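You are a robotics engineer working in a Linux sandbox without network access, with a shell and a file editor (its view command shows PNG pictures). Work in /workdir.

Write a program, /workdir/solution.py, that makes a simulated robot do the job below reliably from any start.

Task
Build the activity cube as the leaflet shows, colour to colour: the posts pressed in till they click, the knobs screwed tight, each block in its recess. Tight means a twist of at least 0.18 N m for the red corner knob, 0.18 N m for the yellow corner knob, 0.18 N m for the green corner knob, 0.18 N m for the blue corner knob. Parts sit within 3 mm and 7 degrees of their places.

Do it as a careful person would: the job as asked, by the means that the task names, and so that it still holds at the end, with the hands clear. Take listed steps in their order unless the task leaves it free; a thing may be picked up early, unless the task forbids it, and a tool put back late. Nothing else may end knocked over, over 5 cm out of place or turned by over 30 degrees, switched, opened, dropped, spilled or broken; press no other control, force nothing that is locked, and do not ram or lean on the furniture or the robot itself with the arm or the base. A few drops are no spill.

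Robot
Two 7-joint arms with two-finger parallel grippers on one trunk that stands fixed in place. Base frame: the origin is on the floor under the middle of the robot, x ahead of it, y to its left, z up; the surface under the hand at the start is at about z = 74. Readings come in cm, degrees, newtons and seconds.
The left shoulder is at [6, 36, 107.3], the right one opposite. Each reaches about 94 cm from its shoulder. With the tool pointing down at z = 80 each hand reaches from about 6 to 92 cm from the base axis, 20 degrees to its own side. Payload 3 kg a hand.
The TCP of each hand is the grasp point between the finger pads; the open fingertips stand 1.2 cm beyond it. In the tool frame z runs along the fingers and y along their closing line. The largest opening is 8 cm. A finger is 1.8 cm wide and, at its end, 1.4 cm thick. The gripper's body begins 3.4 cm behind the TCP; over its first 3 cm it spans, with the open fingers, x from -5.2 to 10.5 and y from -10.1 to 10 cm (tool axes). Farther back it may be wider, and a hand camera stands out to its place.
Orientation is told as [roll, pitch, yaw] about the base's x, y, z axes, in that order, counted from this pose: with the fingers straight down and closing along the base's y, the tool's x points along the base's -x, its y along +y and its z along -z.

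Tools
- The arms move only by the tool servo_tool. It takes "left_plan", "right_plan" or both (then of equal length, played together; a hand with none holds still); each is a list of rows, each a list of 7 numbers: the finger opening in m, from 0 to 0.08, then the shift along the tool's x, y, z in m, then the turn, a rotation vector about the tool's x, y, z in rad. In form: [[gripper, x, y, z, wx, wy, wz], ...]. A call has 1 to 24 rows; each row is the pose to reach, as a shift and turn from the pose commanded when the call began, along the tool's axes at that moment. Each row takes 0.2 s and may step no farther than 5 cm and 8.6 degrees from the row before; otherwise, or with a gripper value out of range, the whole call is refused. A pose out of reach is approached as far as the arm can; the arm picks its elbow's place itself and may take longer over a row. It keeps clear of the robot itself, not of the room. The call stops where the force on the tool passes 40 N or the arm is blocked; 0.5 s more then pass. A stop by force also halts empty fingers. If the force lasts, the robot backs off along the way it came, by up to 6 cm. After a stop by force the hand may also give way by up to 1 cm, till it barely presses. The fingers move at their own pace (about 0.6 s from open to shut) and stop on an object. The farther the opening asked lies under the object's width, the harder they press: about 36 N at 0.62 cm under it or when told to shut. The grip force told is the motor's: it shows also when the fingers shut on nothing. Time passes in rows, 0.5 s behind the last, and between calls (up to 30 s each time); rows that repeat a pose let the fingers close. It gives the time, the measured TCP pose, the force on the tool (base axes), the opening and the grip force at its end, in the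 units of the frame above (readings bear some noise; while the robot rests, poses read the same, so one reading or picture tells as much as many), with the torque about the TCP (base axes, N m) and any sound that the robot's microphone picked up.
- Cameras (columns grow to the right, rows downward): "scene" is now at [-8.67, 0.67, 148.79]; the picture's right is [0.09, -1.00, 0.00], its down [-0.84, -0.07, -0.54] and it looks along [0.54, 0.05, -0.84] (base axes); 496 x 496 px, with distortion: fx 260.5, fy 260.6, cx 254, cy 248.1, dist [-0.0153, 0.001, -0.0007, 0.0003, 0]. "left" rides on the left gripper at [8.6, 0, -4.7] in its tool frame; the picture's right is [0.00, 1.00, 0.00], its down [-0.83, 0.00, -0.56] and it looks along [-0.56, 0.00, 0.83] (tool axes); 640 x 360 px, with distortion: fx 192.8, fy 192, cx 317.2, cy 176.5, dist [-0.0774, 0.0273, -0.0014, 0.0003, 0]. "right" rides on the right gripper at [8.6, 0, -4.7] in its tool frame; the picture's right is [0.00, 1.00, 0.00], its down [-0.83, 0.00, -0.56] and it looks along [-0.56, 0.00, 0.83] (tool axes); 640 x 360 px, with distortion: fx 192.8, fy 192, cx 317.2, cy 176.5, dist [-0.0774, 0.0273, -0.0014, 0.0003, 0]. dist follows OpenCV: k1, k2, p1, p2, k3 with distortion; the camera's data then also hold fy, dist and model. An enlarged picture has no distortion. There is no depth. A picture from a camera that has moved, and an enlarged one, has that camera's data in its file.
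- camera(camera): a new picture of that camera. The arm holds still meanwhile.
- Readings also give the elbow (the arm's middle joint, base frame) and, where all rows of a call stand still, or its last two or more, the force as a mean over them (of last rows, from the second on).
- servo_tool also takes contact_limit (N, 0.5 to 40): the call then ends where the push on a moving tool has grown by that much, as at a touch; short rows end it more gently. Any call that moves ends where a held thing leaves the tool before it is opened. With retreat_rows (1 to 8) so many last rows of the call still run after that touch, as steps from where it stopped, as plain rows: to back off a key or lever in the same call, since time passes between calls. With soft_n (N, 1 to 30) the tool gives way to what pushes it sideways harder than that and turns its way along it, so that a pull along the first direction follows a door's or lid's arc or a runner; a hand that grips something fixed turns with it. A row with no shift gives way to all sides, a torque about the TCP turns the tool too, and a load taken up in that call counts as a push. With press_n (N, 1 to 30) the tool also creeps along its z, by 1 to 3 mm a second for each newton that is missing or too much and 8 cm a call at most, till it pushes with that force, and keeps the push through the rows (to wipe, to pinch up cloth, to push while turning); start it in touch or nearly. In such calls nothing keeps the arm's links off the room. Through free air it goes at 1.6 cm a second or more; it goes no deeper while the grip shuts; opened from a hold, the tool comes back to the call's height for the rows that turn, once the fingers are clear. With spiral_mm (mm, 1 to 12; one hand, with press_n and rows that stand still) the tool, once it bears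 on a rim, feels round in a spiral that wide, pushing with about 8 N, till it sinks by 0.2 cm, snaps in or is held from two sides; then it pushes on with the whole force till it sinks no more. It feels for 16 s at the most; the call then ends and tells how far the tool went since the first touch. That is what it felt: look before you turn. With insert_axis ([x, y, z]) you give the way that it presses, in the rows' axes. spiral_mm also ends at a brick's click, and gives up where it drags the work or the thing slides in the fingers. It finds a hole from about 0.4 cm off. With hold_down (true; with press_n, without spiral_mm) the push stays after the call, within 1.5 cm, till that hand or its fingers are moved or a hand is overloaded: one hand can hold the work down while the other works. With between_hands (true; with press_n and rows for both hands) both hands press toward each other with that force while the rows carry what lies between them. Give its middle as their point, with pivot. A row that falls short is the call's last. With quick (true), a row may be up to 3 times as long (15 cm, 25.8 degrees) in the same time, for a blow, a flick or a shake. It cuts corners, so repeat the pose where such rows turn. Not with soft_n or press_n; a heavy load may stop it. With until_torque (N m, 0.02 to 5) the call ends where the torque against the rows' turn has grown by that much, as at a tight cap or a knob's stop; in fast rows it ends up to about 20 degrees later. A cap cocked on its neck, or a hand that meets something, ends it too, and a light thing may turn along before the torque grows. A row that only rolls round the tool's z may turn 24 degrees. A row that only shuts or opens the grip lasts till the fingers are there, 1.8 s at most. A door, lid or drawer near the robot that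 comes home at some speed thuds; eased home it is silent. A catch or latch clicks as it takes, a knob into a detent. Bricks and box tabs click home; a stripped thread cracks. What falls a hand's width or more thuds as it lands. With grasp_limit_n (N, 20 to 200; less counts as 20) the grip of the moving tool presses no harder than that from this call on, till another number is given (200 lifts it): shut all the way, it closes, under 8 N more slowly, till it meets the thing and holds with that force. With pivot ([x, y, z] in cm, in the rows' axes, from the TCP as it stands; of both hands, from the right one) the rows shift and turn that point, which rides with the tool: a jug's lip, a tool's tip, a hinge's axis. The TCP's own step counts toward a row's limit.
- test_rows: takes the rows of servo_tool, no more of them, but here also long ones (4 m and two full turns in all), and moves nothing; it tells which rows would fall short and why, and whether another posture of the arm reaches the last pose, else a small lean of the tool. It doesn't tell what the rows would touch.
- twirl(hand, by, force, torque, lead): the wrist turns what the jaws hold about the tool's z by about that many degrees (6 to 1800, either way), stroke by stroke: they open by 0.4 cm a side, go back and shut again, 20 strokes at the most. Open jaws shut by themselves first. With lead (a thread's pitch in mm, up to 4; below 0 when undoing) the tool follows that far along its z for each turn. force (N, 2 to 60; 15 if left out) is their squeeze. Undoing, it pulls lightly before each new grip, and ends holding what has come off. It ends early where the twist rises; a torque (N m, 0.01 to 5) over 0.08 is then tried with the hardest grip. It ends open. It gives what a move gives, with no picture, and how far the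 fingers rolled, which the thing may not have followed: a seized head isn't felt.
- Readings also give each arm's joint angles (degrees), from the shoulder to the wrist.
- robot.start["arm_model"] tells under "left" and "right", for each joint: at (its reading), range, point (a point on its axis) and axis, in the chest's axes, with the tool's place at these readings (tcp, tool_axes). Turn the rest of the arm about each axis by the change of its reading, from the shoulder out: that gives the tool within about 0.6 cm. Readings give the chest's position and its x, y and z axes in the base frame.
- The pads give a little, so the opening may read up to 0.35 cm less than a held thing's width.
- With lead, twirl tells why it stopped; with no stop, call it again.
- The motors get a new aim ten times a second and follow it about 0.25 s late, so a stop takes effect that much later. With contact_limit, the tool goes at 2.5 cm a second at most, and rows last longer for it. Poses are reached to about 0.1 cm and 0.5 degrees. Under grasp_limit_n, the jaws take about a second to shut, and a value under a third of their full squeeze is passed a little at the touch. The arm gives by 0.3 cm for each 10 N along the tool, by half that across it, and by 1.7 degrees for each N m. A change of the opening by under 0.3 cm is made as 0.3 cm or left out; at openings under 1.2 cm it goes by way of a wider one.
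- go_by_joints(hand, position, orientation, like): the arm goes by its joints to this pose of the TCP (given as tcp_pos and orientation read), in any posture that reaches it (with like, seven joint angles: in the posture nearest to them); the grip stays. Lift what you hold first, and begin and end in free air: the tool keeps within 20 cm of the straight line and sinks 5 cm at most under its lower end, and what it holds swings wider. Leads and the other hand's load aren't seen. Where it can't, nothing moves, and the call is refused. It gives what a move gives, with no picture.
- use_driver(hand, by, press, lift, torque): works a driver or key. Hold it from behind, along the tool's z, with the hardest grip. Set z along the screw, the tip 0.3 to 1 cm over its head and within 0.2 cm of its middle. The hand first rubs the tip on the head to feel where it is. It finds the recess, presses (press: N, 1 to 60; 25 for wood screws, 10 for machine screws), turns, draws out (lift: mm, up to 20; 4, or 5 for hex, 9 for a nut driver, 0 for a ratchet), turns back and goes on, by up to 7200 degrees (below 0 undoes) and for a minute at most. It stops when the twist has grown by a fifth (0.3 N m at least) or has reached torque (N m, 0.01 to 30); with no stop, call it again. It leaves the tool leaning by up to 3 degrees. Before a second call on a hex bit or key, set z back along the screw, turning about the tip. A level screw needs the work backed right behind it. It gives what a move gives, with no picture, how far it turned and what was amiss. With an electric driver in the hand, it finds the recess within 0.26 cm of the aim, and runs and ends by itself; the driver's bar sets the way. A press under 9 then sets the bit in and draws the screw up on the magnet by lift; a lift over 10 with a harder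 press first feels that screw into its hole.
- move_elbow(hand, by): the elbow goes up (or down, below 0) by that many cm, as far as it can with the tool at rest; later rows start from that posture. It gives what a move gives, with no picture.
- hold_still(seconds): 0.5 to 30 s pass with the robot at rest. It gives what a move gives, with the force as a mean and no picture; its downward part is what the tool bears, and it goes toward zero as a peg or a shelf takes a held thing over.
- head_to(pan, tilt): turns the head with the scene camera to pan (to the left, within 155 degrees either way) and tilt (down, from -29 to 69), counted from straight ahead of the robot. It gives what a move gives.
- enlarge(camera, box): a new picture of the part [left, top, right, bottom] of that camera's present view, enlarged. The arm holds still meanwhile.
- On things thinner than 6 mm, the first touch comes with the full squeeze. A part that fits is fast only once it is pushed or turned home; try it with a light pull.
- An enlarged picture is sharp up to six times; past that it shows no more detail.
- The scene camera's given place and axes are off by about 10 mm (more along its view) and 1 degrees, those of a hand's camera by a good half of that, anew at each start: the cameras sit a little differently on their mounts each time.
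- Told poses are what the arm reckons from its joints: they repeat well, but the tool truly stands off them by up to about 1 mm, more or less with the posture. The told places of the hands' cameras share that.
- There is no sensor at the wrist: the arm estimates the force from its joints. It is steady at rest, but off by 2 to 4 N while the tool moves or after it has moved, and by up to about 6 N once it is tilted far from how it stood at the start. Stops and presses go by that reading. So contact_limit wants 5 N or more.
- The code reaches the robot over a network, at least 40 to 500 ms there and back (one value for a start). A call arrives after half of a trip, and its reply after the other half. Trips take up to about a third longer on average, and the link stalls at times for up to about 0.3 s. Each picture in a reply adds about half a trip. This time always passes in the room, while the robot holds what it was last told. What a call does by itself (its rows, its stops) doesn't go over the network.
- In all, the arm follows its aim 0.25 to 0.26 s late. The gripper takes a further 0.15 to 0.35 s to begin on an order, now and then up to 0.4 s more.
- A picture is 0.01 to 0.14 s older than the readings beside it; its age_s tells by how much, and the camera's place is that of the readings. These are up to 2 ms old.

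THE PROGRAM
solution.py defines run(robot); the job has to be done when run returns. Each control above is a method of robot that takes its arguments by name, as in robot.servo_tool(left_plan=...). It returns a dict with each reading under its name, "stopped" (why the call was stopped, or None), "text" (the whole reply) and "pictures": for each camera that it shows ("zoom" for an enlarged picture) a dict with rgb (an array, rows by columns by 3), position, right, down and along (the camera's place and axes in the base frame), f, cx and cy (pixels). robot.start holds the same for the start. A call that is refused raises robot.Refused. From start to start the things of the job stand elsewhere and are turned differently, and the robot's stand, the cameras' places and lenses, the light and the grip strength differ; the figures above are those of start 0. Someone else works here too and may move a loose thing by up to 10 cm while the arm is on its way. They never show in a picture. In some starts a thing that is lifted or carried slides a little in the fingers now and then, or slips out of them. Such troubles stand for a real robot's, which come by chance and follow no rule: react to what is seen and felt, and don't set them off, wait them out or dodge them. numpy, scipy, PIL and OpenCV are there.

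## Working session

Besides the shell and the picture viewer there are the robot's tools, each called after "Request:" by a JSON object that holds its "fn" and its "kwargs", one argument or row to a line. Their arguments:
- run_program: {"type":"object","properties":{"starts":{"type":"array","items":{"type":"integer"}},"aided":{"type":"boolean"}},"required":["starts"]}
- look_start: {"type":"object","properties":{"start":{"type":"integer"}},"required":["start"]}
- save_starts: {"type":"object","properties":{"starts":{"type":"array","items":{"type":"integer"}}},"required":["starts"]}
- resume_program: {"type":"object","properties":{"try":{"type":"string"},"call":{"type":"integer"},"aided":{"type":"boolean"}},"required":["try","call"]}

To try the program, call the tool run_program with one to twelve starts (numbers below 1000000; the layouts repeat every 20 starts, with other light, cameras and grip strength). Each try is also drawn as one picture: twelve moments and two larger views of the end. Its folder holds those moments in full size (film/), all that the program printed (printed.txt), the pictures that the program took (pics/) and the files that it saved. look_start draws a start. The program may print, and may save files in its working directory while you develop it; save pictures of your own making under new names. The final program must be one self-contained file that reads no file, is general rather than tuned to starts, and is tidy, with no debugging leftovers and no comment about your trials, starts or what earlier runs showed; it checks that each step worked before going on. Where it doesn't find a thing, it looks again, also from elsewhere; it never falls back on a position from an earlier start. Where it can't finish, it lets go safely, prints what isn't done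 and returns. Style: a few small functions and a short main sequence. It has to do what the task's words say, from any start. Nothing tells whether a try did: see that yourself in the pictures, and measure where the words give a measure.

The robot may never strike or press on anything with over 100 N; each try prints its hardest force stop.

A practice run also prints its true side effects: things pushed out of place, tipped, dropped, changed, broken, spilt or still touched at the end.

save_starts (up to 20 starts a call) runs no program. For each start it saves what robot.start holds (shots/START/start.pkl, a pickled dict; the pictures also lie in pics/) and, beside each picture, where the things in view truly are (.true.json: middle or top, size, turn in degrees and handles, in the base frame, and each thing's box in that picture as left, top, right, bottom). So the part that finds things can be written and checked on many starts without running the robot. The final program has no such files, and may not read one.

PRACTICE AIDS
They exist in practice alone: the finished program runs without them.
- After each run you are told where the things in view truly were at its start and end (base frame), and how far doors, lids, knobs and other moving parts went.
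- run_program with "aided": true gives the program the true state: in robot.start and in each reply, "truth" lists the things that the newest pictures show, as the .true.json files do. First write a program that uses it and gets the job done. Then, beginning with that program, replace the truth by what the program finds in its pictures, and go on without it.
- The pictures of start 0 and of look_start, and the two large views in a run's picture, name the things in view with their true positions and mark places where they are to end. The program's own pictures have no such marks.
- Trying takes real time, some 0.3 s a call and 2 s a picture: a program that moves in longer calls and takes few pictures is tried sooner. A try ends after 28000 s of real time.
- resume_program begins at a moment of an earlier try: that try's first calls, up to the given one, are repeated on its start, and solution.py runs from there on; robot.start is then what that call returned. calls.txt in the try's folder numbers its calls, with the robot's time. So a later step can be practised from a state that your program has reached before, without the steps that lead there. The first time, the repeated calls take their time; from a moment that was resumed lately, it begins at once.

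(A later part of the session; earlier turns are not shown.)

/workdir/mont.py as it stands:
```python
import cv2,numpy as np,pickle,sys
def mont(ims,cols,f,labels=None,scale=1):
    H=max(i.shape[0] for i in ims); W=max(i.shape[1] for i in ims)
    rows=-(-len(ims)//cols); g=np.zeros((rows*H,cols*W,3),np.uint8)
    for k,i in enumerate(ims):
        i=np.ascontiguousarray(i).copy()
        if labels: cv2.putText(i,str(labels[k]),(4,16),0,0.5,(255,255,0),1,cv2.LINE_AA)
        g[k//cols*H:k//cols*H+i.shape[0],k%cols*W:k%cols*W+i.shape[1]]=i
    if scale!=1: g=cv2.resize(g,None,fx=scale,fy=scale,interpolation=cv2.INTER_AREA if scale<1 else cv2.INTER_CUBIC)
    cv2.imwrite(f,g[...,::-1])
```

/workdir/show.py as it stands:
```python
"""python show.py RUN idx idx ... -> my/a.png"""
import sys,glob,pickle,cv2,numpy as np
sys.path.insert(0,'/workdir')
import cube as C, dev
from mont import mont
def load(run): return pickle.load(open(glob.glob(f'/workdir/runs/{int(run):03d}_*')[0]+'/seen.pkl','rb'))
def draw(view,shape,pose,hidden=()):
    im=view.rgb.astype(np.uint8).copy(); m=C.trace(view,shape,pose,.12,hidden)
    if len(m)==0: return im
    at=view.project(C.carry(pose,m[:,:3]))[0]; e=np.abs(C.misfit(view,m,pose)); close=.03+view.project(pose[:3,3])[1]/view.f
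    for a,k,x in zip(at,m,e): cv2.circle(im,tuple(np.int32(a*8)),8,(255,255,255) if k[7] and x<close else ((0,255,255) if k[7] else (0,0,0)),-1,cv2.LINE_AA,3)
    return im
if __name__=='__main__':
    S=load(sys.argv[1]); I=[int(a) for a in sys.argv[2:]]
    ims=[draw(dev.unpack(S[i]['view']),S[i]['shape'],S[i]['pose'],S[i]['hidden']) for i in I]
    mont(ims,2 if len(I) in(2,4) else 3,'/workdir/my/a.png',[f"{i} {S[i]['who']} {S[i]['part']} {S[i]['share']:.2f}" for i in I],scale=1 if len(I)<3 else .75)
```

View /workdir/my/a.png

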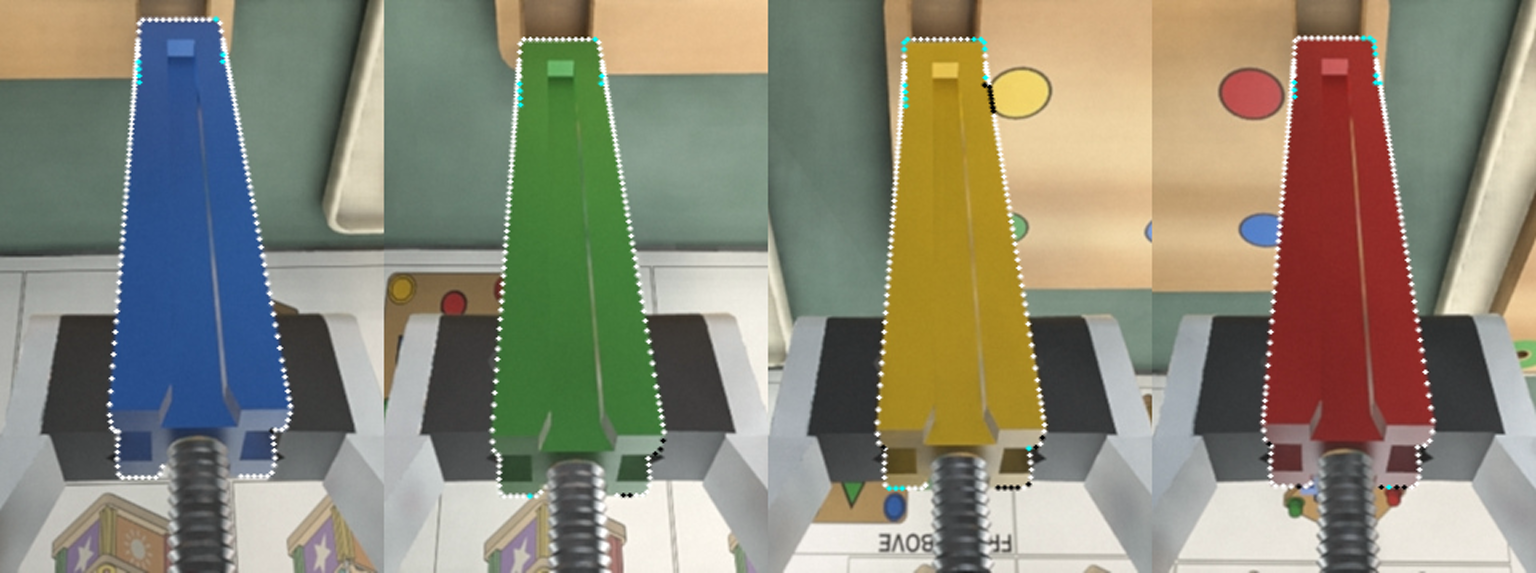

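```bash
cd /workdir && ls && wc -l cube.py dev.py show.py && cat cube.py
```

```text
__pycache__
arm.py
cal1.py
cal2.py
cube.py
dbg.py
dev.py
exp.py
lib0.py
meas.py
mont.py
my
pics
runs
shots
show.py
solution.py
start0
t1.py
t2.py
vis.py
  762 cube.py
   52 dev.py
   16 show.py
  830 total
"""Builds the activity cube: posts, panels, lid, knobs and blocks, in the leaflet's order.

Every part is a few coloured convex bodies. It is found roughly by the head camera, then exactly by laying its
outline on the pictures of the hand that takes it. Lengths are in cm, angles in degrees, poses are 4 x 4.
"""
import cv2
import numpy as np
from numpy.linalg import inv, norm
from scipy.ndimage import gaussian_filter1d
from scipy.optimize import least_squares
from scipy.spatial import ConvexHull
from scipy.spatial.transform import Rotation


class Setback(Exception):
    """A step did not work; it may be tried again."""


def require(condition, trouble):
    if not condition:
        raise Setback(trouble)


# ---------------------------------------------------------------- poses

def frame(x=0.0, y=0.0, z=0.0, yaw=0.0, pitch=0.0, roll=0.0):
    pose = np.eye(4)
    pose[:3, :3] = Rotation.from_euler("xyz", [roll, pitch, yaw], degrees=True).as_matrix()
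    pose[:3, 3] = x, y, z
    return pose


def tool(*place, **named):
    """A tool pose; without turns the fingers point down and close along y."""
    return frame(*place, **named) @ np.diag([-1.0, 1.0, -1.0, 1.0])


def nudge(step):
    """The pose of a shift and a rotation vector."""
    pose = frame(*step[:3])
    pose[:3, :3] = Rotation.from_rotvec(step[3:6], degrees=True).as_matrix()
    return pose


def step_of(pose):
    return np.r_[pose[:3, 3], Rotation.from_matrix(pose[:3, :3]).as_rotvec(degrees=True)]


def carry(pose, points):
    return np.asarray(points, float) @ pose[:3, :3].T + pose[:3, 3]


def yaw_of(pose):
    return np.degrees(np.arctan2(-pose[0, 1], pose[1, 1]))


def wrap(angle, period=360.0):
    return (angle + period / 2) % period - period / 2


# ---------------------------------------------------------------- shapes: lists of (colour, convex body)

TABLE, TRAY = 74.0, 74.4
CORNERS = {"blue": (1, 1), "green": (1, -1), "yellow": (-1, -1), "red": (-1, 1)}
HUES = {"red": (357, 16), "orange": (24, 11), "wood": (36, 12), "yellow": (51, 10), "green": (124, 22),
        "teal": (180, 15), "blue": (217, 15), "purple": (260, 17), "pink": (322, 17)}


def ring(sides, radius, z, turn=0.0, at=(0.0, 0.0)):
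    angle = np.radians(turn + np.arange(sides) * 360 / sides)
    return np.c_[at[0] + radius * np.cos(angle), at[1] + radius * np.sin(angle), np.full(sides, z)]


def prism(sides, levels, turn=0.0):
    return np.vstack([ring(sides, radius, z, turn) for z, radius in levels])


def box(xs, ys, zs):
    return np.array([[x, y, z] for x in xs for y in ys for z in zs], float)


def plate(height, spacing, radius):
    """The base or the lid: a wooden slab with a coloured disc near each corner."""
    slab = np.vstack([ring(16, 1.2, z, at=7.6 * np.array(s)) for s in CORNERS.values() for z in (0, height)])
    return [(c, ring(32, radius, height, at=spacing * np.array(s))) for c, s in CORNERS.items()] + [("wood", slab)]


def moved(shape, pose):
    return [(colour, carry(pose, body)) for colour, body in shape]


def bodies(shape, pose):
    return [carry(pose, body) for _, body in shape]


def flat(body):
    return np.linalg.matrix_rank(body - body[0], 1e-6) < 3


def blocked(eye, points, body):
    """Which points lie in or behind the convex body, seen from the eye."""
    if flat(body):
        return np.zeros(len(points), bool)
    planes = ConvexHull(body).equations
    start = planes[:, :3] @ eye + planes[:, 3] + 0.03
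    rate = (points - eye) @ planes[:, :3].T
    cut = -start / np.where(np.abs(rate) < 1e-9, 1e-9, rate)
    return np.where(rate < 0, cut, 0).max(1) < np.where(rate >= 0, cut, 1).min(1).clip(None, 1)


# ---------------------------------------------------------------- seeing

def camera_pose(picture):
    pose = frame(*picture["position"])
    axes = np.array([picture["right"], picture["down"], picture["along"]]).T
    pose[:3, :3] = Rotation.from_matrix(axes).as_matrix()
    return pose


class View:
    """An enlarged picture, with its camera's pose corrected by `fix`."""

    def __init__(self, picture, fix):
        self.rgb = picture["rgb"].astype(np.float32)
        self.told = camera_pose(picture)
        self.pose = self.told @ fix
        self.f, self.centre = picture["f"], np.array([picture["cx"], picture["cy"]]) - 0.5
        self.hsv = cv2.cvtColor(cv2.GaussianBlur(self.rgb, (0, 0), 0.8) / 255, cv2.COLOR_RGB2HSV)
        self.tints = {}

    def project(self, points, pose=None):
        local = carry(inv(self.pose if pose is None else pose), points)
        depth = np.maximum(local[..., 2], 0.5)
        return self.centre + self.f * local[..., :2] / depth[..., None], depth

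    def ground(self, pixels, z):
        rays = np.c_[(pixels - self.centre) / self.f, np.ones(len(pixels))] @ self.pose[:3, :3].T
        return self.pose[:3, 3] + rays * ((z - self.pose[2, 3]) / np.minimum(rays[:, 2:], -1e-3))

    def tint(self, colour):
        """How much each pixel is of this colour, 0 to 1."""
        if colour not in self.tints:
            hue, spread = HUES[colour]
            near = np.exp(-0.5 * (wrap(self.hsv[..., 0] - hue) / spread) ** 4)
            self.tints[colour] = (near * self.hsv[..., 1] * np.clip(self.hsv[..., 2] * 8, 0, 1)).astype(np.float32)
        return self.tints[colour]

    def shows(self, pixels, margin=2):
        return np.all((pixels > margin) & (pixels < np.array(self.rgb.shape[1::-1]) - 1 - margin), axis=-1)


def zoom_on(robot, camera, lens, local, margin):
    """An enlarged picture of these points (in the camera's axes), with a margin round them."""
    rays = np.vstack([(local[:, :2] + d) / np.maximum(local[:, 2:], 2) for d in (-margin, margin)]).clip(-1.8, 1.8)
    square = (rays ** 2).sum(1, keepdims=True).clip(0, 2)
    bent = rays * (1 + lens["dist"][0] * square + lens["dist"][1] * square ** 2)
    size = np.array(lens["rgb"].shape[1::-1])
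    pixels = (bent * lens["f"] + [lens["cx"], lens["cy"]]).clip(0, size)
    half = size * np.clip((np.ptp(pixels, axis=0) / size).max(), 1 / 6, 0.9) / 2
    middle = np.clip((pixels.min(0) + pixels.max(0)) / 2, half, size - half)
    window = np.r_[middle - half, middle + half].round().astype(int).tolist()
    return robot.enlarge(camera=camera, box=window)["pictures"]["zoom"]


def sample(image, pixels):
    pixels = pixels.astype(np.float32)
    return cv2.remap(image, pixels[..., 0], pixels[..., 1], cv2.INTER_LINEAR, borderMode=cv2.BORDER_REPLICATE)


def hull_of(view, points):
    pixels = view.project(points)[0]
    return pixels, cv2.convexHull(pixels.astype(np.float32), returnPoints=False)[:, 0]


def covered(polygon, pixels):
    edges = np.roll(polygon, -1, 0) - polygon
    to = pixels[:, None] - polygon
    return np.all(edges[:, 0] * to[..., 1] - edges[:, 1] * to[..., 0] > 0, axis=1)


def facing(view, shape, pose):
    """The shape without the painted faces that its own colourless bodies hide from this view."""
    eye = carry(inv(pose), view.pose[:3, 3])
    solids = [body for colour, body in shape if colour is None]
    return [(colour, body) for colour, body in shape
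            if not (flat(body) and any(blocked(eye, body.mean(0)[None], solid)[0] for solid in solids))]


def outline(view, shape, pose, hidden):
    """For each body: its colour, points on its visible outline, their outward directions and their pixels."""
    shape = facing(view, shape, pose)
    placed = bodies(shape, pose)
    hulls = [hull_of(view, body) for body in placed]
    for k, (colour, body) in enumerate(shape):
        if colour is None:
            continue
        pixels, order = hulls[k]
        points, normals = [], []
        for a, b in zip(order, np.roll(order, -1)):
            edge = pixels[b] - pixels[a]
            length = norm(edge) + 1e-9
            count = int(np.clip(length / 4, 1, 60))
            points.append(body[a] + (np.arange(count)[:, None] + 0.5) / count * (body[b] - body[a]))
            normals.append(np.tile([edge[1] / length, -edge[0] / length], (count, 1)))
        points, normals = np.vstack(points), np.vstack(normals)
        at, depth = view.project(carry(pose, points))
        keep = view.shows(at, 5) & (depth > 2)
        for other, (corners, around) in enumerate(hulls):
            if other != k and shape[other][0] == colour:
                keep &= ~covered(corners[around], at + 3 * normals)
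        for other in [b for b, (tone, _) in zip(placed, shape) if tone != colour] + list(hidden):
            if keep.any():
                keep[keep] = ~blocked(view.pose[:3, 3], carry(pose, points[keep]), other)
        if keep.any():
            yield colour, points[keep], normals[keep], at[keep]


def trace(view, shape, pose, reach, hidden=()):
    """Where the picture shows the outline, within `reach` cm: rows of model point, normal, pixel, found."""
    marks = [np.zeros((0, 8))]
    for colour, points, normals, at in outline(view, shape, pose, hidden):
        span = int(np.clip(reach * view.f / view.project(carry(pose, points))[1].mean(), 3, 80))
        steps = np.arange(-span - 4, span + 5)
        tint = sample(view.tint(colour), at[:, None] + steps[:, None] * normals[:, None])
        drop = -gaussian_filter1d(tint, 1.0, axis=1, order=1)[:, 4:-4]
        best = (drop * np.exp(-0.5 * (steps[4:-4] / span) ** 2)).argmax(1)
        rows = np.arange(len(best))
        inner, outer = tint[rows, best + 1], tint[rows, best + 7]
        found = (inner - outer > 0.12) & (outer < 0.65 * inner)
        at = at + (best - span)[:, None] * normals
        for _ in range(3):
            strip = sample(view.rgb, at[:, None] + np.arange(-3, 4.1, 0.5)[:, None] * normals[:, None])
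            inside, outside = strip[:, :2].mean(1), strip[:, -3:].mean(1) + 1
            own = inside - outside * ((inside * outside).sum(1) / (outside ** 2).sum(1))[:, None]
            share = np.einsum("nkc,nc->nk", strip[:, 1:12], own) / ((own ** 2).sum(1)[:, None] + 1)
            at = at + (0.5 * np.clip(share, 0, 1).sum(1) - 2.75)[:, None] * normals
        marks.append(np.c_[points, normals, at, found])
    return np.vstack(marks)


def misfit(view, marks, pose, camera=None):
    """How far each mark lies off the model's outline, in cm."""
    pixels, depth = view.project(carry(pose, marks[:, :3]), camera)
    return ((pixels - marks[:, 5:7]) * marks[:, 3:5]).sum(1) * depth / view.f


def adjust(errors, slack, scale):
    """Robust least squares; `slack` is how far each unknown may be expected to go, 0 for not at all."""
    slack = np.asarray(slack, float)
    free = slack > 0

    def spread(x):
        full = np.zeros(len(slack))
        full[free] = x * slack[free]
        return full

    def cost(x):
        e = errors(spread(x)) / scale
        return np.r_[np.sign(e) * np.sqrt(np.log1p(e * e) * min(1, 60 / len(e))), x]

    return spread(least_squares(cost, np.zeros(free.sum()), max_nfev=30).x)


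STANDING = (1, 1, 0, 0, 0, 20)


def fit(view, shape, guess, slack=STANDING, hidden=(), reach=0.6):
    """The pose that lays the shape's outline on the picture, and the share of the outline that agrees."""
    pose = guess
    for span in (reach, reach / 2, 0.15, 0.1):
        marks = trace(view, shape, pose, span, hidden)
        good = marks[marks[:, 7] > 0]
        if len(good) < 12:
            return guess, 0.0
        so_far = step_of(inv(guess) @ pose)
        pose = guess @ nudge(adjust(lambda step: misfit(view, good, guess @ nudge(step)), slack, span / 4))
    close = 0.03 + view.project(pose[:3, 3])[1] / view.f
    return pose, float((np.abs(misfit(view, good, pose)) < close).sum() / len(marks))


def search(view, shape, guess, radius, turn):
    """Rough poses within `radius` and `turn` of the guess, with their scores, by correlation in a top view."""
    points = np.vstack(bodies([b for b in shape if b[0]], guess))
    extent = norm(points[:, :2] - guess[:2, 3], axis=1).max()
    cell, z = (0.2 if extent * radius < 50 else 0.4), points[:, 2].mean()
    count = int(turn / min(15, 50 / extent))
    poses = [frame(*guess[:3, 3], yaw) @ frame(*-guess[:3, 3]) @ guess for yaw in np.linspace(-turn, turn, 2 * count + 1)]
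    shadows = [[(colour, view.ground(view.project(carry(pose, body))[0], z)[:, :2] - guess[:2, 3])
                for colour, body in facing(view, shape, pose) if colour] for pose in poses]
    half = int(min(25, max(np.abs(corners).max() for shadow in shadows for _, corners in shadow)) / cell) + 6
    span = int(radius / cell)
    line = np.arange(-half - span, half + span + 1) * cell
    grid = np.stack([*np.meshgrid(line + guess[0, 3], line + guess[1, 3]), np.full((len(line),) * 2, z)], -1)
    pixels = view.project(grid)[0]
    tops = {c: np.float32(np.minimum(sample(view.tint(c), pixels), 0.6) * view.shows(pixels)) for c, _ in shape if c}
    scores = np.zeros((len(poses), 2 * span + 1, 2 * span + 1), np.float32)
    for score, shadow in zip(scores, shadows):
        for colour in dict(shadow):
            mask = np.zeros((2 * half + 1,) * 2, np.uint8)
            for tone, corners in shadow:
                if tone == colour:
                    cv2.fillConvexPoly(mask, cv2.convexHull(np.int32((corners / cell + half) * 8)), 1, shift=3)
            rim = cv2.dilate(mask, np.ones((3, 3)), iterations=round(0.8 / cell)) - mask
            template = np.float32(mask / max(1, mask.sum()) - rim / max(1, rim.sum()))
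            score += cv2.matchTemplate(tops[colour], template, cv2.TM_CCORR) / len(tops)
    best = scores.max(0)
    for _ in range(3):
        row, column = np.unravel_index(best.argmax(), best.shape)
        yield frame((column - span) * cell, (row - span) * cell) @ poses[scores[:, row, column].argmax()], best[row, column]
        cv2.circle(best, (int(column), int(row)), int(2 / cell), -1.0, -1)


def seek(view, shape, guess, radius, turn, slack=STANDING, hidden=()):
    """Search, then fit: the pose and the share of its outline that agrees."""
    return fit(view, shape, next(search(view, shape, guess, radius, turn))[0], slack, hidden)


# ---------------------------------------------------------------- the robot

class Head:
    """The scene camera, which overlooks the table."""

    def __init__(self, robot):
        self.robot, self.fix = robot, np.eye(4)
        robot.head_to(pan=0, tilt=50)
        self.lens = robot.camera(camera="scene")["pictures"]["scene"]
        self.told = camera_pose(self.lens)

    def look(self, points, margin):
        return View(zoom_on(self.robot, "scene", self.lens, carry(inv(self.told), points), margin), self.fix)

    def agree(self, seen, true):
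        """Corrects the camera's pose by one thing whose pose is known better."""
        self.fix = inv(self.told) @ true @ inv(seen) @ self.told @ self.fix

    def survey(self, shape, period, z):
        """Likely poses of the shape anywhere on the table, the likeliest first."""
< truncated lines 365-457 >
...       """Room round both fingers, where no outline can be trusted."""
        inner = self.width / 2 - 0.1
        return [carry(self.pose, box((-1.05, 1.05), (s * inner, s * (inner + 1.8)), (-4, 1.35))) for s in (-1, 1)]

    def look(self, shape, pose, margin=1.0):
        local = carry(inv(self.pose @ self.mount @ self.fix), np.vstack(bodies(shape, pose)))
        return View(zoom_on(self.robot, self.side, self.lens, local, margin), self.fix)

    def calibrate(self, shape, pose):
        """Finds how the camera really sits on the hand from views of a thing that lies still; returns its pose."""
        seen = []
        for x, y, height, yaw in ((-3, 0, 27, 0), (-1, 9, 17, 0), (-1, -8, 17, 0), (-1, 0, 17, 70), (-7, 0, 17, 0),
                                  (1, 2, 17, -90), (-8, 2, 25, -90), (0, 0, 22, -170), (0, 0, 22, -45)):
            self.go(tool(pose[0, 3] + x, pose[1, 3] + y * self.sign, TABLE + height, yaw * self.sign), rest=3)
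            view = self.look(shape, pose, 1.5 if seen else 4)
            there, share = seek(view, shape, pose, 5, 10, (1, 1, 1, 2, 2, 5))
            require(share > 0.4, "the base is not where it was seen")
            pose = pose if seen else frame(*there[:2, 3], TABLE, yaw_of(there))
            marks = trace(view, shape, there, 0.12)
            seen.append((view, marks[marks[:, 7] > 0][::2]))

        def errors(step):
            return np.concatenate([misfit(v, m, pose @ nudge(step[6:]), v.told @ nudge(step[:6])) for v, m in seen])

        step = adjust(errors, (3, 3, 3, 6, 6, 6, 3, 3, 0, 0, 0, 10), 0.05)
        require(np.percentile(np.abs(errors(step)), 85) < 0.1, "the views of the base disagree")
        self.fix = nudge(step[:6])
        return pose @ nudge(step[6:])


# ---------------------------------------------------------------- the parts

class Part:
    """shape, grasp: in its own frame, foot at z = 0. seat: in the cube's frame. period: turn that changes nothing."""
    stand_off = (0, 0, 9)       # from the grasp to the first look at it
    last_look = 3.0             # height over the grasp of the last look
    pick_yaw = place_yaw = 0    # of the hand, where nothing is in its way
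    play = 0.12                 # it is in if it ends no higher over its seat than this

    def fasten(self, arm):
        pass

    def added_to(self, model, seat):
        """The cube's model with this part in it."""
        return model + moved(self.shape, seat)


class Post(Part):
    period, width, entry, last_look, play = 90, 2.2, 1.2, 5.0, 0.35
    grasp = tool(z=9.1)

    def __init__(self, colour):
        self.name, self.seat = colour + " post", frame(*6.8 * np.array(CORNERS[colour]), 0.8)
        ribs = [box((.45 * i, 1.1 * i), (.45 * j, 1.1 * j), (0, 9.7)) for i, j in CORNERS.values()]
        core, foot = box((-.6, .6), (-.6, .6), (0, 9.7)), box((-1.1, 1.1), (-1.1, 1.1), (0, 1.2))
        self.shape = [(colour, body) for body in ribs + [core, foot]] + [(None, prism(8, [(9.7, .5), (12.1, .5)]))]

    def fasten(self, arm):
        for push in (12, 17, 22, 26, 30, 30):
            if "snap" in arm.reply["text"]:
                return
            arm.play([np.zeros(6)] * 5, press_n=push)
        require("snap" in arm.reply["text"], "it did not click")


class Panel(Part):
    period, width, entry, stand_off, pick_yaw, place_yaw = 180, 0.6, 8.5, (0, -7, 8), 90, 45
    grasp = tool(z=7.5, yaw=90)

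    def __init__(self, colour, x, y):
        self.name, self.seat = colour + " panel", frame(6.8 * x, 6.8 * y, 2.0, 90 * y)
        board = box((-.28, .28), (-6.1, 6.1), (0, 8.4))
        faces = [(colour, box((x,), (-6.07, 6.07), (0.03, 8.37))) for x in (-.28, .28)]
        rims = [("wood", board[side]) for side in (board[:, 2] > 0, board[:, 1] > 0, board[:, 1] < 0)]
        self.shape = faces + rims + [(None, board)]

    def added_to(self, model, seat):
        return model + moved(self.shape[-1:], seat)


class Lid(Part):
    name, period, width, entry = "lid", 360, 2.35, 2.4
    grasp, seat = tool(z=3.1), frame(z=10.5)
    shape = plate(1.42, 6.8, 1.745) + [(None, prism(12, [(1.4, 1.2), (4, 1.2)]))]

    def added_to(self, model, seat):
        return moved(self.shape, seat)


class Knob(Part):
    period, width, entry, pick_yaw, play = 45, 2.6, 1.0, 90, 0.92
    grasp = tool(z=1.5)

    def __init__(self, colour):
        self.name, self.seat = colour + " knob", frame(*6.8 * np.array(CORNERS[colour]), 11.92)
        self.shape = [(colour, prism(8, [(0, 1.14), (.22, 1.357), (1.55, 1.357), (1.84, 1.18), (2, .7)], 22.5))]

    def fasten(self, arm):
        arm.holding = None
        for _ in range(4):
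            stopped = arm.call("twirl", hand=arm.side, by=1800, lead=1.25, torque=0.3)
            if stopped:
                break
        require("twist" in stopped, "it did not get tight")


class Block(Part):
    entry, play = 0.8, 0.2

    def __init__(self, colour, sides, radius, x, y):
        self.name, self.seat, self.period = colour + " block", frame(5 * x, 5 * y, 11.12), 360 / sides
        turn, inner = 45 * (sides == 4), radius * np.cos(np.pi / sides)
        bevel = radius * (1 - 0.1 / inner)
        self.shape = [(colour, prism(sides, [(0, bevel), (.1, radius), (2.9, radius), (3, bevel)], turn))]
        if sides == 3:
            self.width, self.grasp = radius + inner, tool((radius - inner) / 2, 0, 2.6, 90)
        else:
            self.width, self.grasp = 2 * inner, tool(z=2.6)
        self.pick_yaw, self.place_yaw = -90, -90 * abs(y)


BASE = plate(2.0, 3.94, 1.11)
PARTS = ([Post(colour) for colour in CORNERS]
         + [Panel("pink", 0, 1), Panel("teal", 1, 0), Panel("purple", 0, -1), Panel("orange", -1, 0), Lid()]
         + [Knob(colour) for colour in CORNERS]
         + [Block("yellow", 6, 1.668, 0, 1), Block("green", 3, 2.086, 1, 0),
            Block("blue", 4, 1.904, 0, -1), Block("red", 32, 1.47, -1, 0)])

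# ---------------------------------------------------------------- the work

CLEAR = 90.0                    # over the top of everything but the leaflet
REACH = 77.5                    # from a shoulder, with the fingers down and some room to spare
HAND = np.vstack([box((-3.2, 3.2), np.linspace(-10, 10, 5), (-3.4,)), box((-5.2, 7, 10.5), (-4, 4), (-3.4,))])


class Bench:
    """The robot, and what it knows of the cube: its pose and what it looks like so far."""

    def __init__(self, robot):
        self.left, self.right = self.arms = Arm(robot, "left"), Arm(robot, "right")
        self.head = Head(robot)
        self.model, self.cube = BASE, None

    def survey(self, shape, period, z):
        for arm in self.arms:
            arm.park()
        return self.head.survey(shape, period, z)

    def find_cube(self):
        found = self.survey(self.model, 360, TABLE)
        require(found, "the cube is not to be seen")
        self.cube = found[0]

    def track(self, arm, hidden=()):
        """Measures the cube with this hand's camera; tells whether it was there."""
        view, hidden = arm.look(self.model, self.cube), arm.fingers() + list(hidden)
        guess = frame(*self.cube[:2, 3], TABLE, yaw_of(self.cube))
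        pose, share = fit(view, self.model, guess, (1, 1, 0.05, 0, 0, 5), hidden)
        if share < 0.6:
            pose, share = max((pose, share), seek(view, self.model, guess, 3, 10, hidden=hidden), key=lambda f: f[1])
        if share > 0.45:
            self.cube = pose
        return share > 0.45

    def calibrate(self, arm):
        self.find_cube()
        seen, self.cube = self.cube, arm.calibrate(BASE, self.cube)
        self.head.agree(seen, self.cube)

    def overreach(self):
        """How far the cube has to come nearer for both hands to reach all its corners."""
        posts = carry(self.cube, box((-6.8, 6.8), (-6.8, 6.8), (0,)))
        return (posts[:, 0] - 6 - np.sqrt(REACH ** 2 - (posts[:, 1] + 36) ** 2)).max()

    def draw_near(self):
        """Slides the bare base toward the robot, with two fingers behind its far edge."""
        arm = self.left
        for _ in range(4):
            arm.opening = 8.0
            arm.travel(tool(*self.cube[:2, 3], CLEAR), CLEAR)
            require(self.track(arm), "the base is not where it was seen")
            if self.overreach() < 0.5:
                return
            behind = frame(*self.cube[:3, 3], wrap(yaw_of(self.cube), 90)) @ tool(10.5, 0, 1.8)
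            arm.travel(frame(z=3) @ behind, CLEAR - 5)
            require(not arm.lower(3, 0.5, 10), "something is in the way behind the base")
            pull = self.overreach() + 0.3
            arm.go(frame(-pull - 0.8) @ arm.pose, 0.4, contact_limit=20)
            arm.go(frame(1) @ arm.pose)
            self.cube = frame(-pull) @ self.cube
        raise Setback("the base stays out of reach")

    def turned(self, part, pose, yaw, avoid_cube, choice=0):
        """The same place of the part, turned so that the hand has about this yaw and room beside the cube."""
        def cost(option):
            hand = option @ part.grasp
            gaps = np.abs(carry(inv(self.cube) @ hand, HAND)[:, :2]).max(1) - 8.8
            return abs(wrap(yaw_of(hand) - yaw)) + 100 * avoid_cube * max(0, 1 - gaps.min())

        options = sorted((pose @ frame(yaw=a) for a in np.arange(0, 360, part.period)), key=cost)
        return options[choice % len(options)]


def inspect(bench, arm, part, guess):
    """Looks at a likely place from above; the part's pose, or None."""
    arm.opening = part.width + 1.6
    guess = bench.turned(part, guess, part.pick_yaw, False)
    arm.travel(guess @ part.grasp @ frame(*np.multiply(part.stand_off, (1, -1, -1))), CLEAR + 2)
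    view = arm.look(part.shape, guess, 3)
    pose, share = seek(view, part.shape, guess, 3, min(part.period / 2, 60), hidden=arm.fingers())
    return pose if share > 0.45 else None


def pick(bench, part):
    """Takes the part; returns the arm and the part's pose in its hand."""
    for guess in bench.survey(part.shape, part.period, TRAY)[:3]:
        arm = bench.left if guess[1, 3] > bench.cube[1, 3] else bench.right
        pose = inspect(bench, arm, part, guess)
        if pose is not None:
            break
        arm.park()
    else:
        raise Setback("it is not to be seen")
    pose = bench.turned(part, pose, part.pick_yaw, isinstance(part, (Knob, Block)))
    arm.go(frame(z=arm.pose[2, 3] - (pose @ part.grasp)[2, 3]) @ pose @ part.grasp, rest=0)
    arm.go(frame(z=part.last_look) @ pose @ part.grasp)
    pose, share = fit(arm.look(part.shape, pose), part.shape, pose, hidden=arm.fingers())
    require(share > 0.35, "it is no longer where it was")
    arm.settle(frame(z=2.5) @ pose @ part.grasp, (0, 0, 0))
    arm.lower(2.5, 0.5, 10)
    held = inv(arm.pose) @ pose
    require(abs(arm.pose[2, 3] - (pose @ part.grasp)[2, 3]) < 0.3, "the fingers met something beside it")
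    arm.grip(0)
    require(abs(arm.width - part.width) < 0.3, "the fingers did not close on it")
    arm.holding = part.width
    arm.go(frame(z=3) @ arm.pose, 0.5, rest=0)
    return arm, held


def in_hand(arm, part, held):
    """The part's pose in the hand, as the hand's camera shows it now."""
    view = arm.look(part.shape, arm.pose @ held)
    hand = view.told @ inv(arm.mount)
    pose, share = fit(view, moved(part.shape, held), hand, (.3, .1, .4, .3, 2, 2), arm.fingers(), 0.5)
    require(share > 0.4, "it cannot be made out in the hand")
    return inv(hand) @ pose @ held


def place(bench, arm, part, held):
    """Sets the held part into its seat; returns the seat in the cube's frame."""
    height = CLEAR + part.grasp[2, 3]
    seat = inv(bench.cube) @ bench.turned(part, bench.cube @ part.seat, part.place_yaw, False)
    aside = frame(*seat[:2, 3] * 0.6 * isinstance(part, Panel), part.entry + 2.5)
    for attempt in range(4):
        arm.travel(bench.cube @ aside @ seat @ inv(held), height if attempt == 0 else 0)
        if not isinstance(part, Lid) and not bench.track(arm, bodies(part.shape, arm.pose @ held)):
            bench.find_cube()
            arm.travel(bench.cube @ aside @ seat @ inv(held), height)
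            continue
        held = in_hand(arm, part, held)
        if isinstance(part, Panel):
            arm.go(bench.cube @ seat @ frame(z=part.entry + 2.5) @ inv(held), rest=0)
        arm.settle(bench.cube @ seat @ frame(z=part.entry + 0.4) @ inv(held), held[:3, 3])

        def gap():
            return (inv(bench.cube @ seat) @ arm.pose @ held)[2, 3]

        if not arm.lower(min(gap() + 0.25, 2.0), 0.1, 8) and gap() > 0:
            arm.lower(gap() + 0.25, 0.35, 10)
        if gap() > part.play:
            arm.play([np.zeros(6)] * 4, press_n=8, spiral_mm=3)
        if gap() < part.play:
            return seat, held
        arm.go(frame(z=part.entry + 2.5 - gap()) @ arm.pose, 1.0)
    raise Setback("it does not go into its place")


def check(bench, arm, part, seat):
    """Looks whether the part sits where it belongs."""
    arm.rise(arm.pose[2, 3] + 5)
    if isinstance(part, Panel):
        arm.go(frame(*(bench.cube[:2, 3] - arm.pose[:2, 3]), 3) @ arm.pose)
    else:
        arm.go(frame(z=1) @ arm.pose)
    bench.model, before = part.added_to(bench.model, seat), bench.model
    bench.track(arm)
    there = bench.cube @ seat
    view = arm.look(part.shape, there)
    hidden = arm.fingers() + ([] if isinstance(part, Lid) else bodies(before, bench.cube))
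    pose, share = seek(view, part.shape, there, 0.4, 22 * isinstance(part, Knob), (.1, .1, .5, 2, 2, 10), hidden)
    return step_of(inv(there) @ pose), share


def install(bench, part):
    if isinstance(part, Lid):
        bench.right.park()
        bench.left.travel(bench.cube @ part.seat @ frame(z=5) @ part.grasp, CLEAR + 2)
        require(bench.track(bench.left), "the cube is not where it was")
    arm, held = pick(bench, part)
    seat, held = place(bench, arm, part, held)
    part.fasten(arm)
    arm.grip(part.width + 1.4)
    check(bench, arm, part, seat)


def persist(bench, action, *arguments):
    """Does the step, and does it anew after a setback."""
    for attempts_left in (3, 2, 1, 0):
        try:
            return action(*arguments)
        except Setback as trouble:
            print("setback:", trouble)
            if not attempts_left or any(arm.holding for arm in bench.arms):
                raise
            for arm in bench.arms:
                if not arm.parked:
                    arm.grip(min(8.0, arm.width + 1.4))


def run(robot):
    bench = Bench(robot)
    todo = list(PARTS)
    try:
        persist(bench, bench.calibrate, bench.right)
        persist(bench, bench.calibrate, bench.left)
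        persist(bench, bench.draw_near)
        while todo:
            persist(bench, install, bench, todo[0])
            todo.pop(0)
    except (Setback, robot.Refused) as trouble:
        print(f"Stopped, as {trouble}. Not done:", ", ".join(part.name for part in todo))
    for arm in bench.arms:
        arm.park()
```

```bash
cd /workdir && cat dev.py && cat show.py && cat solution.py && ls runs
```

```text
"""logging wrapper"""
import sys,pickle,time,os,cv2,numpy as np
sys.path.insert(0,'/workdir')
import cube as C
np.set_printoptions(suppress=True,precision=2,linewidth=200)
LOG=[];SEEN=[];T=[0]
def log(*a): LOG.append('%4d '%T[0]+' '.join(str(x) for x in a))
def wrap(owner,name,after):
    f=getattr(owner,name)
    def g(*a,**k):
        r=f(*a,**k); after(r,sys._getframe(1),*a,**k); return r
    setattr(owner,name,g)
_call=C.Arm.call
def call(self,name,**k):
    try: return _call(self,name,**k)
    finally:
        r=self.reply; T[0]=r['time_s']
        extra=[l for l in r['text'].split('\n') if not l.startswith(('time_s','left','right','chest','head','stop'))]
        opt={a:b for a,b in k.items() if 'plan' not in a and a!='hand'}
        st=(r['stopped'] or '').replace('the force on the tool changed by as much as was asked','TOUCH').replace('; the commanded pose is now the measured one','')
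        if 'TOUCH' in st: st=st[:st.index('TOUCH')+5]
        line=(self.side[0],name[:5],opt or '',r[self.side+'_tcp_pos'],r[self.side+'_orientation'],'F',r[self.side+'_contact_force'],'w',self.width,st[:200],extra or '')
        log('!' if (st and 'TOUCH' not in st) or extra else ('.' if opt else ' '),*line)
C.Arm.call=call
def after_fit(r,fr,view,shape,guess,slack=None,hidden=(),reach=None):
    who=fr.f_code.co_name
    if who=='seek': who=fr.f_back.f_code.co_name
    if who in('calibrate',): return
    log('  fit',who,len(SEEN),C.step_of(r[0])[[0,1,2,5]] if who!='in_hand' else '','d',C.step_of(C.inv(guess)@r[0]),round(r[1],2))
    SEEN.append(dict(who=who,view=pack(view),shape=shape,guess=guess,pose=r[0],hidden=list(hidden),slack=slack,share=r[1],part=PART[0]))
PACK={}
def pack(v):
    if not hasattr(v,'packed'): v.packed=dict(png=cv2.imencode('.jpg',v.rgb.astype(np.uint8),[cv2.IMWRITE_JPEG_QUALITY,97,cv2.IMWRITE_JPEG_SAMPLING_FACTOR,cv2.IMWRITE_JPEG_SAMPLING_FACTOR_444])[1],told=v.told,pose=v.pose,f=v.f,centre=v.centre)
    return v.packed
def unpack(d,M=C):
    p=d['told']; return M.View(dict(rgb=cv2.imdecode(d['png'],1),position=p[:3,3],right=p[:3,0],down=p[:3,1],along=p[:3,2],f=d['f'],cx=d['centre'][0]+.5,cy=d['centre'][1]+.5),C.inv(p)@d['pose'])
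PART=['']
def hook():
    wrap(C,'fit',after_fit)
    wrap(C,'check',lambda r,fr,b,a,p,s: log('=  check',p.name,r))
    wrap(C.Arm,'calibrate',lambda r,fr,s,*a: log('=  calib',s.side,C.step_of(s.fix),C.step_of(r)))
    wrap(C,'place',lambda r,fr,b,a,p,h: log('=  placed',p.name,C.step_of(C.inv(b.cube@r[0])@a.pose@r[1]),'held',C.step_of(r[1]@C.inv(h))))
    f=C.install
    def install(b,p): PART[0]=p.name; log('= ',p.name); return f(b,p)
    C.install=install
    C.print=lambda *a: (log('!!',*a),print('%d'%T[0],PART[0],*a))
def run(robot,main=None):
    hook(); t=time.process_time()
    try: (main or C.run)(robot)
    finally:
        print('cpu',round(time.process_time()-t))
        open('log.txt','w').write('\n'.join(LOG)+'\n'); pickle.dump(SEEN,open('seen.pkl','wb'))
"""python show.py RUN idx idx ... -> my/a.png"""
import sys,glob,pickle,cv2,numpy as np
sys.path.insert(0,'/workdir')
import cube as C, dev
from mont import mont
def load(run): return pickle.load(open(glob.glob(f'/workdir/runs/{int(run):03d}_*')[0]+'/seen.pkl','rb'))
def draw(view,shape,pose,hidden=()):
    im=view.rgb.astype(np.uint8).copy(); m=C.trace(view,shape,pose,.12,hidden)
    if len(m)==0: return im
    at=view.project(C.carry(pose,m[:,:3]))[0]; e=np.abs(C.misfit(view,m,pose)); close=.03+view.project(pose[:3,3])[1]/view.f
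    for a,k,x in zip(at,m,e): cv2.circle(im,tuple(np.int32(a*8)),8,(255,255,255) if k[7] and x<close else ((0,255,255) if k[7] else (0,0,0)),-1,cv2.LINE_AA,3)
    return im
if __name__=='__main__':
    S=load(sys.argv[1]); I=[int(a) for a in sys.argv[2:]]
    ims=[draw(dev.unpack(S[i]['view']),S[i]['shape'],S[i]['pose'],S[i]['hidden']) for i in I]
    mont(ims,2 if len(I) in(2,4) else 3,'/workdir/my/a.png',[f"{i} {S[i]['who']} {S[i]['part']} {S[i]['share']:.2f}" for i in I],scale=1 if len(I)<3 else .75)
import sys; sys.path.insert(0,'/workdir')
from dev import run
002_start1
003_start0
004_start0
005_start0
006_start0
006_start9
007_start9
008_start9
009_start1
010_start1
011_start1
012_start1
013_start1
014_start1
015_start1
016_start1
017_start9
```

```bash
cd /workdir && sed -n 286,420p cube.py
```

```text
    count = int(turn / min(15, 50 / extent))
    poses = [frame(*guess[:3, 3], yaw) @ frame(*-guess[:3, 3]) @ guess for yaw in np.linspace(-turn, turn, 2 * count + 1)]
    shadows = [[(colour, view.ground(view.project(carry(pose, body))[0], z)[:, :2] - guess[:2, 3])
                for colour, body in facing(view, shape, pose) if colour] for pose in poses]
    half = int(min(25, max(np.abs(corners).max() for shadow in shadows for _, corners in shadow)) / cell) + 6
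    span = int(radius / cell)
    line = np.arange(-half - span, half + span + 1) * cell
    grid = np.stack([*np.meshgrid(line + guess[0, 3], line + guess[1, 3]), np.full((len(line),) * 2, z)], -1)
    pixels = view.project(grid)[0]
    tops = {c: np.float32(np.minimum(sample(view.tint(c), pixels), 0.6) * view.shows(pixels)) for c, _ in shape if c}
    scores = np.zeros((len(poses), 2 * span + 1, 2 * span + 1), np.float32)
    for score, shadow in zip(scores, shadows):
        for colour in dict(shadow):
            mask = np.zeros((2 * half + 1,) * 2, np.uint8)
            for tone, corners in shadow:
                if tone == colour:
                    cv2.fillConvexPoly(mask, cv2.convexHull(np.int32((corners / cell + half) * 8)), 1, shift=3)
            rim = cv2.dilate(mask, np.ones((3, 3)), iterations=round(0.8 / cell)) - mask
            template = np.float32(mask / max(1, mask.sum()) - rim / max(1, rim.sum()))
            score += cv2.matchTemplate(tops[colour], template, cv2.TM_CCORR) / len(tops)
    best = scores.max(0)
    for _ in range(3):
        row, column = np.unravel_index(best.argmax(), best.shape)
        yield frame((column - span) * cell, (row - span) * cell) @ poses[scores[:, row, column].argmax()], best[row, column]
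        cv2.circle(best, (int(column), int(row)), int(2 / cell), -1.0, -1)


def seek(view, shape, guess, radius, turn, slack=STANDING, hidden=()):
    """Search, then fit: the pose and the share of its outline that agrees."""
    return fit(view, shape, next(search(view, shape, guess, radius, turn))[0], slack, hidden)


# ---------------------------------------------------------------- the robot

class Head:
    """The scene camera, which overlooks the table."""

    def __init__(self, robot):
        self.robot, self.fix = robot, np.eye(4)
        robot.head_to(pan=0, tilt=50)
        self.lens = robot.camera(camera="scene")["pictures"]["scene"]
        self.told = camera_pose(self.lens)

    def look(self, points, margin):
        return View(zoom_on(self.robot, "scene", self.lens, carry(inv(self.told), points), margin), self.fix)

    def agree(self, seen, true):
        """Corrects the camera's pose by one thing whose pose is known better."""
        self.fix = inv(self.told) @ true @ inv(seen) @ self.told @ self.fix

    def survey(self, shape, period, z):
        """Likely poses of the shape anywhere on the table, the likeliest first."""
        found = []
        for side in (-1, 1):
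            view = self.look(box((26, 84), (0, 52 * side), (TABLE, TABLE + 10)), 4)
            for x, y, _ in box((41, 69), (13 * side, 39 * side), (0,)):
                found += [(score, pose, view) for pose, score in search(view, shape, frame(x, y, z), 15, period / 2)]
        ranked = []
        for _, rough, view in sorted(found, key=lambda f: -f[0])[:6]:
            rough, score = next(search(view, shape, rough, 2, min(15, period / 2)))
            pose, share = fit(view, shape, rough)
            if score > 0.08 and all(norm(pose[:2, 3] - other[:2, 3]) > 2 for _, other in ranked):
                ranked.append((score * share, pose))
        return [pose for _, pose in sorted(ranked, key=lambda r: -r[0])]


class Arm:
    """One arm with its gripper and camera."""

    def __init__(self, robot, side):
        self.robot, self.side, self.reply = robot, side, robot.start
        self.sign = 1 if side == "left" else -1
        self.easy_yaw = -50 * self.sign
        self.opening, self.holding, self.parked = 8.0, None, False
        self.lens = robot.start["pictures"][side]
        self.mount, self.fix = inv(self.pose) @ camera_pose(self.lens), np.eye(4)

    @property
    def pose(self):
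        return tool(*self.reply[self.side + "_tcp_pos"], *self.reply[self.side + "_orientation"][::-1])

    @property
    def width(self):
        return self.reply[self.side + "_width"]

    def call(self, name, **arguments):
        self.reply, self.parked = getattr(self.robot, name)(**arguments), False
        stopped = self.reply["stopped"] or ""
        if self.holding and ("left the tool" in stopped or self.width < self.holding - 0.45):
            self.holding = None
            raise Setback("it slipped out of the fingers")
        return stopped

    def play(self, steps, **options):
        rows = [[self.opening / 100, *(s[:3] / 100), *np.radians(s[3:])] for s in steps]
        return self.call("servo_tool", **{self.side + "_plan": np.array(rows).tolist()}, **options)

    def go(self, target, stride=4.0, rest=2, **options):
        """Straight to the pose. Only a move with a contact limit may end early; then it tells so."""
        for _ in range(6):
            step = step_of(inv(self.pose) @ target)
            count = int(max(1, np.ceil(norm(step[:3]) / stride), np.ceil(norm(step[3:]) / 8)))
            stopped = self.play([step * min(1, (k + 1) / count) for k in range(count + rest)][:24], **options)
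            require(not stopped or "contact_limit" in options, "the arm was stopped on its way: " + stopped)
            if stopped or count + rest <= 24:
                return bool(stopped)

    def settle(self, target, tip):
        """Goes to the pose and corrects till the point `tip` of the tool is there."""
        self.go(target)
        for _ in range(3):
            off = carry(target, tip) - carry(self.pose, tip)
            if norm(off[:2]) < 0.04:
                return
            self.go(frame(*0.8 * off) @ self.pose)
        require(norm(off) < 0.3, "the place is out of reach")

    def lower(self, by, stride, limit):
        """Down till it touches something; tells whether it did."""
        return self.go(frame(z=-by) @ self.pose, stride, rest=1, contact_limit=limit)

    def rise(self, height):
        if self.pose[2, 3] < height - 0.5:
            self.go(frame(z=height - self.pose[2, 3]) @ self.pose, rest=0)

    def travel(self, target, height):
        """Up to the height, across, and down to the pose, turning the wrist the way it has room."""
        self.rise(height)
        if abs(wrap(yaw_of(self.pose) - self.easy_yaw) - wrap(yaw_of(target) - self.easy_yaw)) > 170:
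            self.go(tool(*self.pose[:3, 3], self.easy_yaw), rest=0)
        if target[2, 3] < height - 0.5:
            self.go(frame(z=height - target[2, 3]) @ target, rest=0)
        self.go(target)

    def park(self):
```

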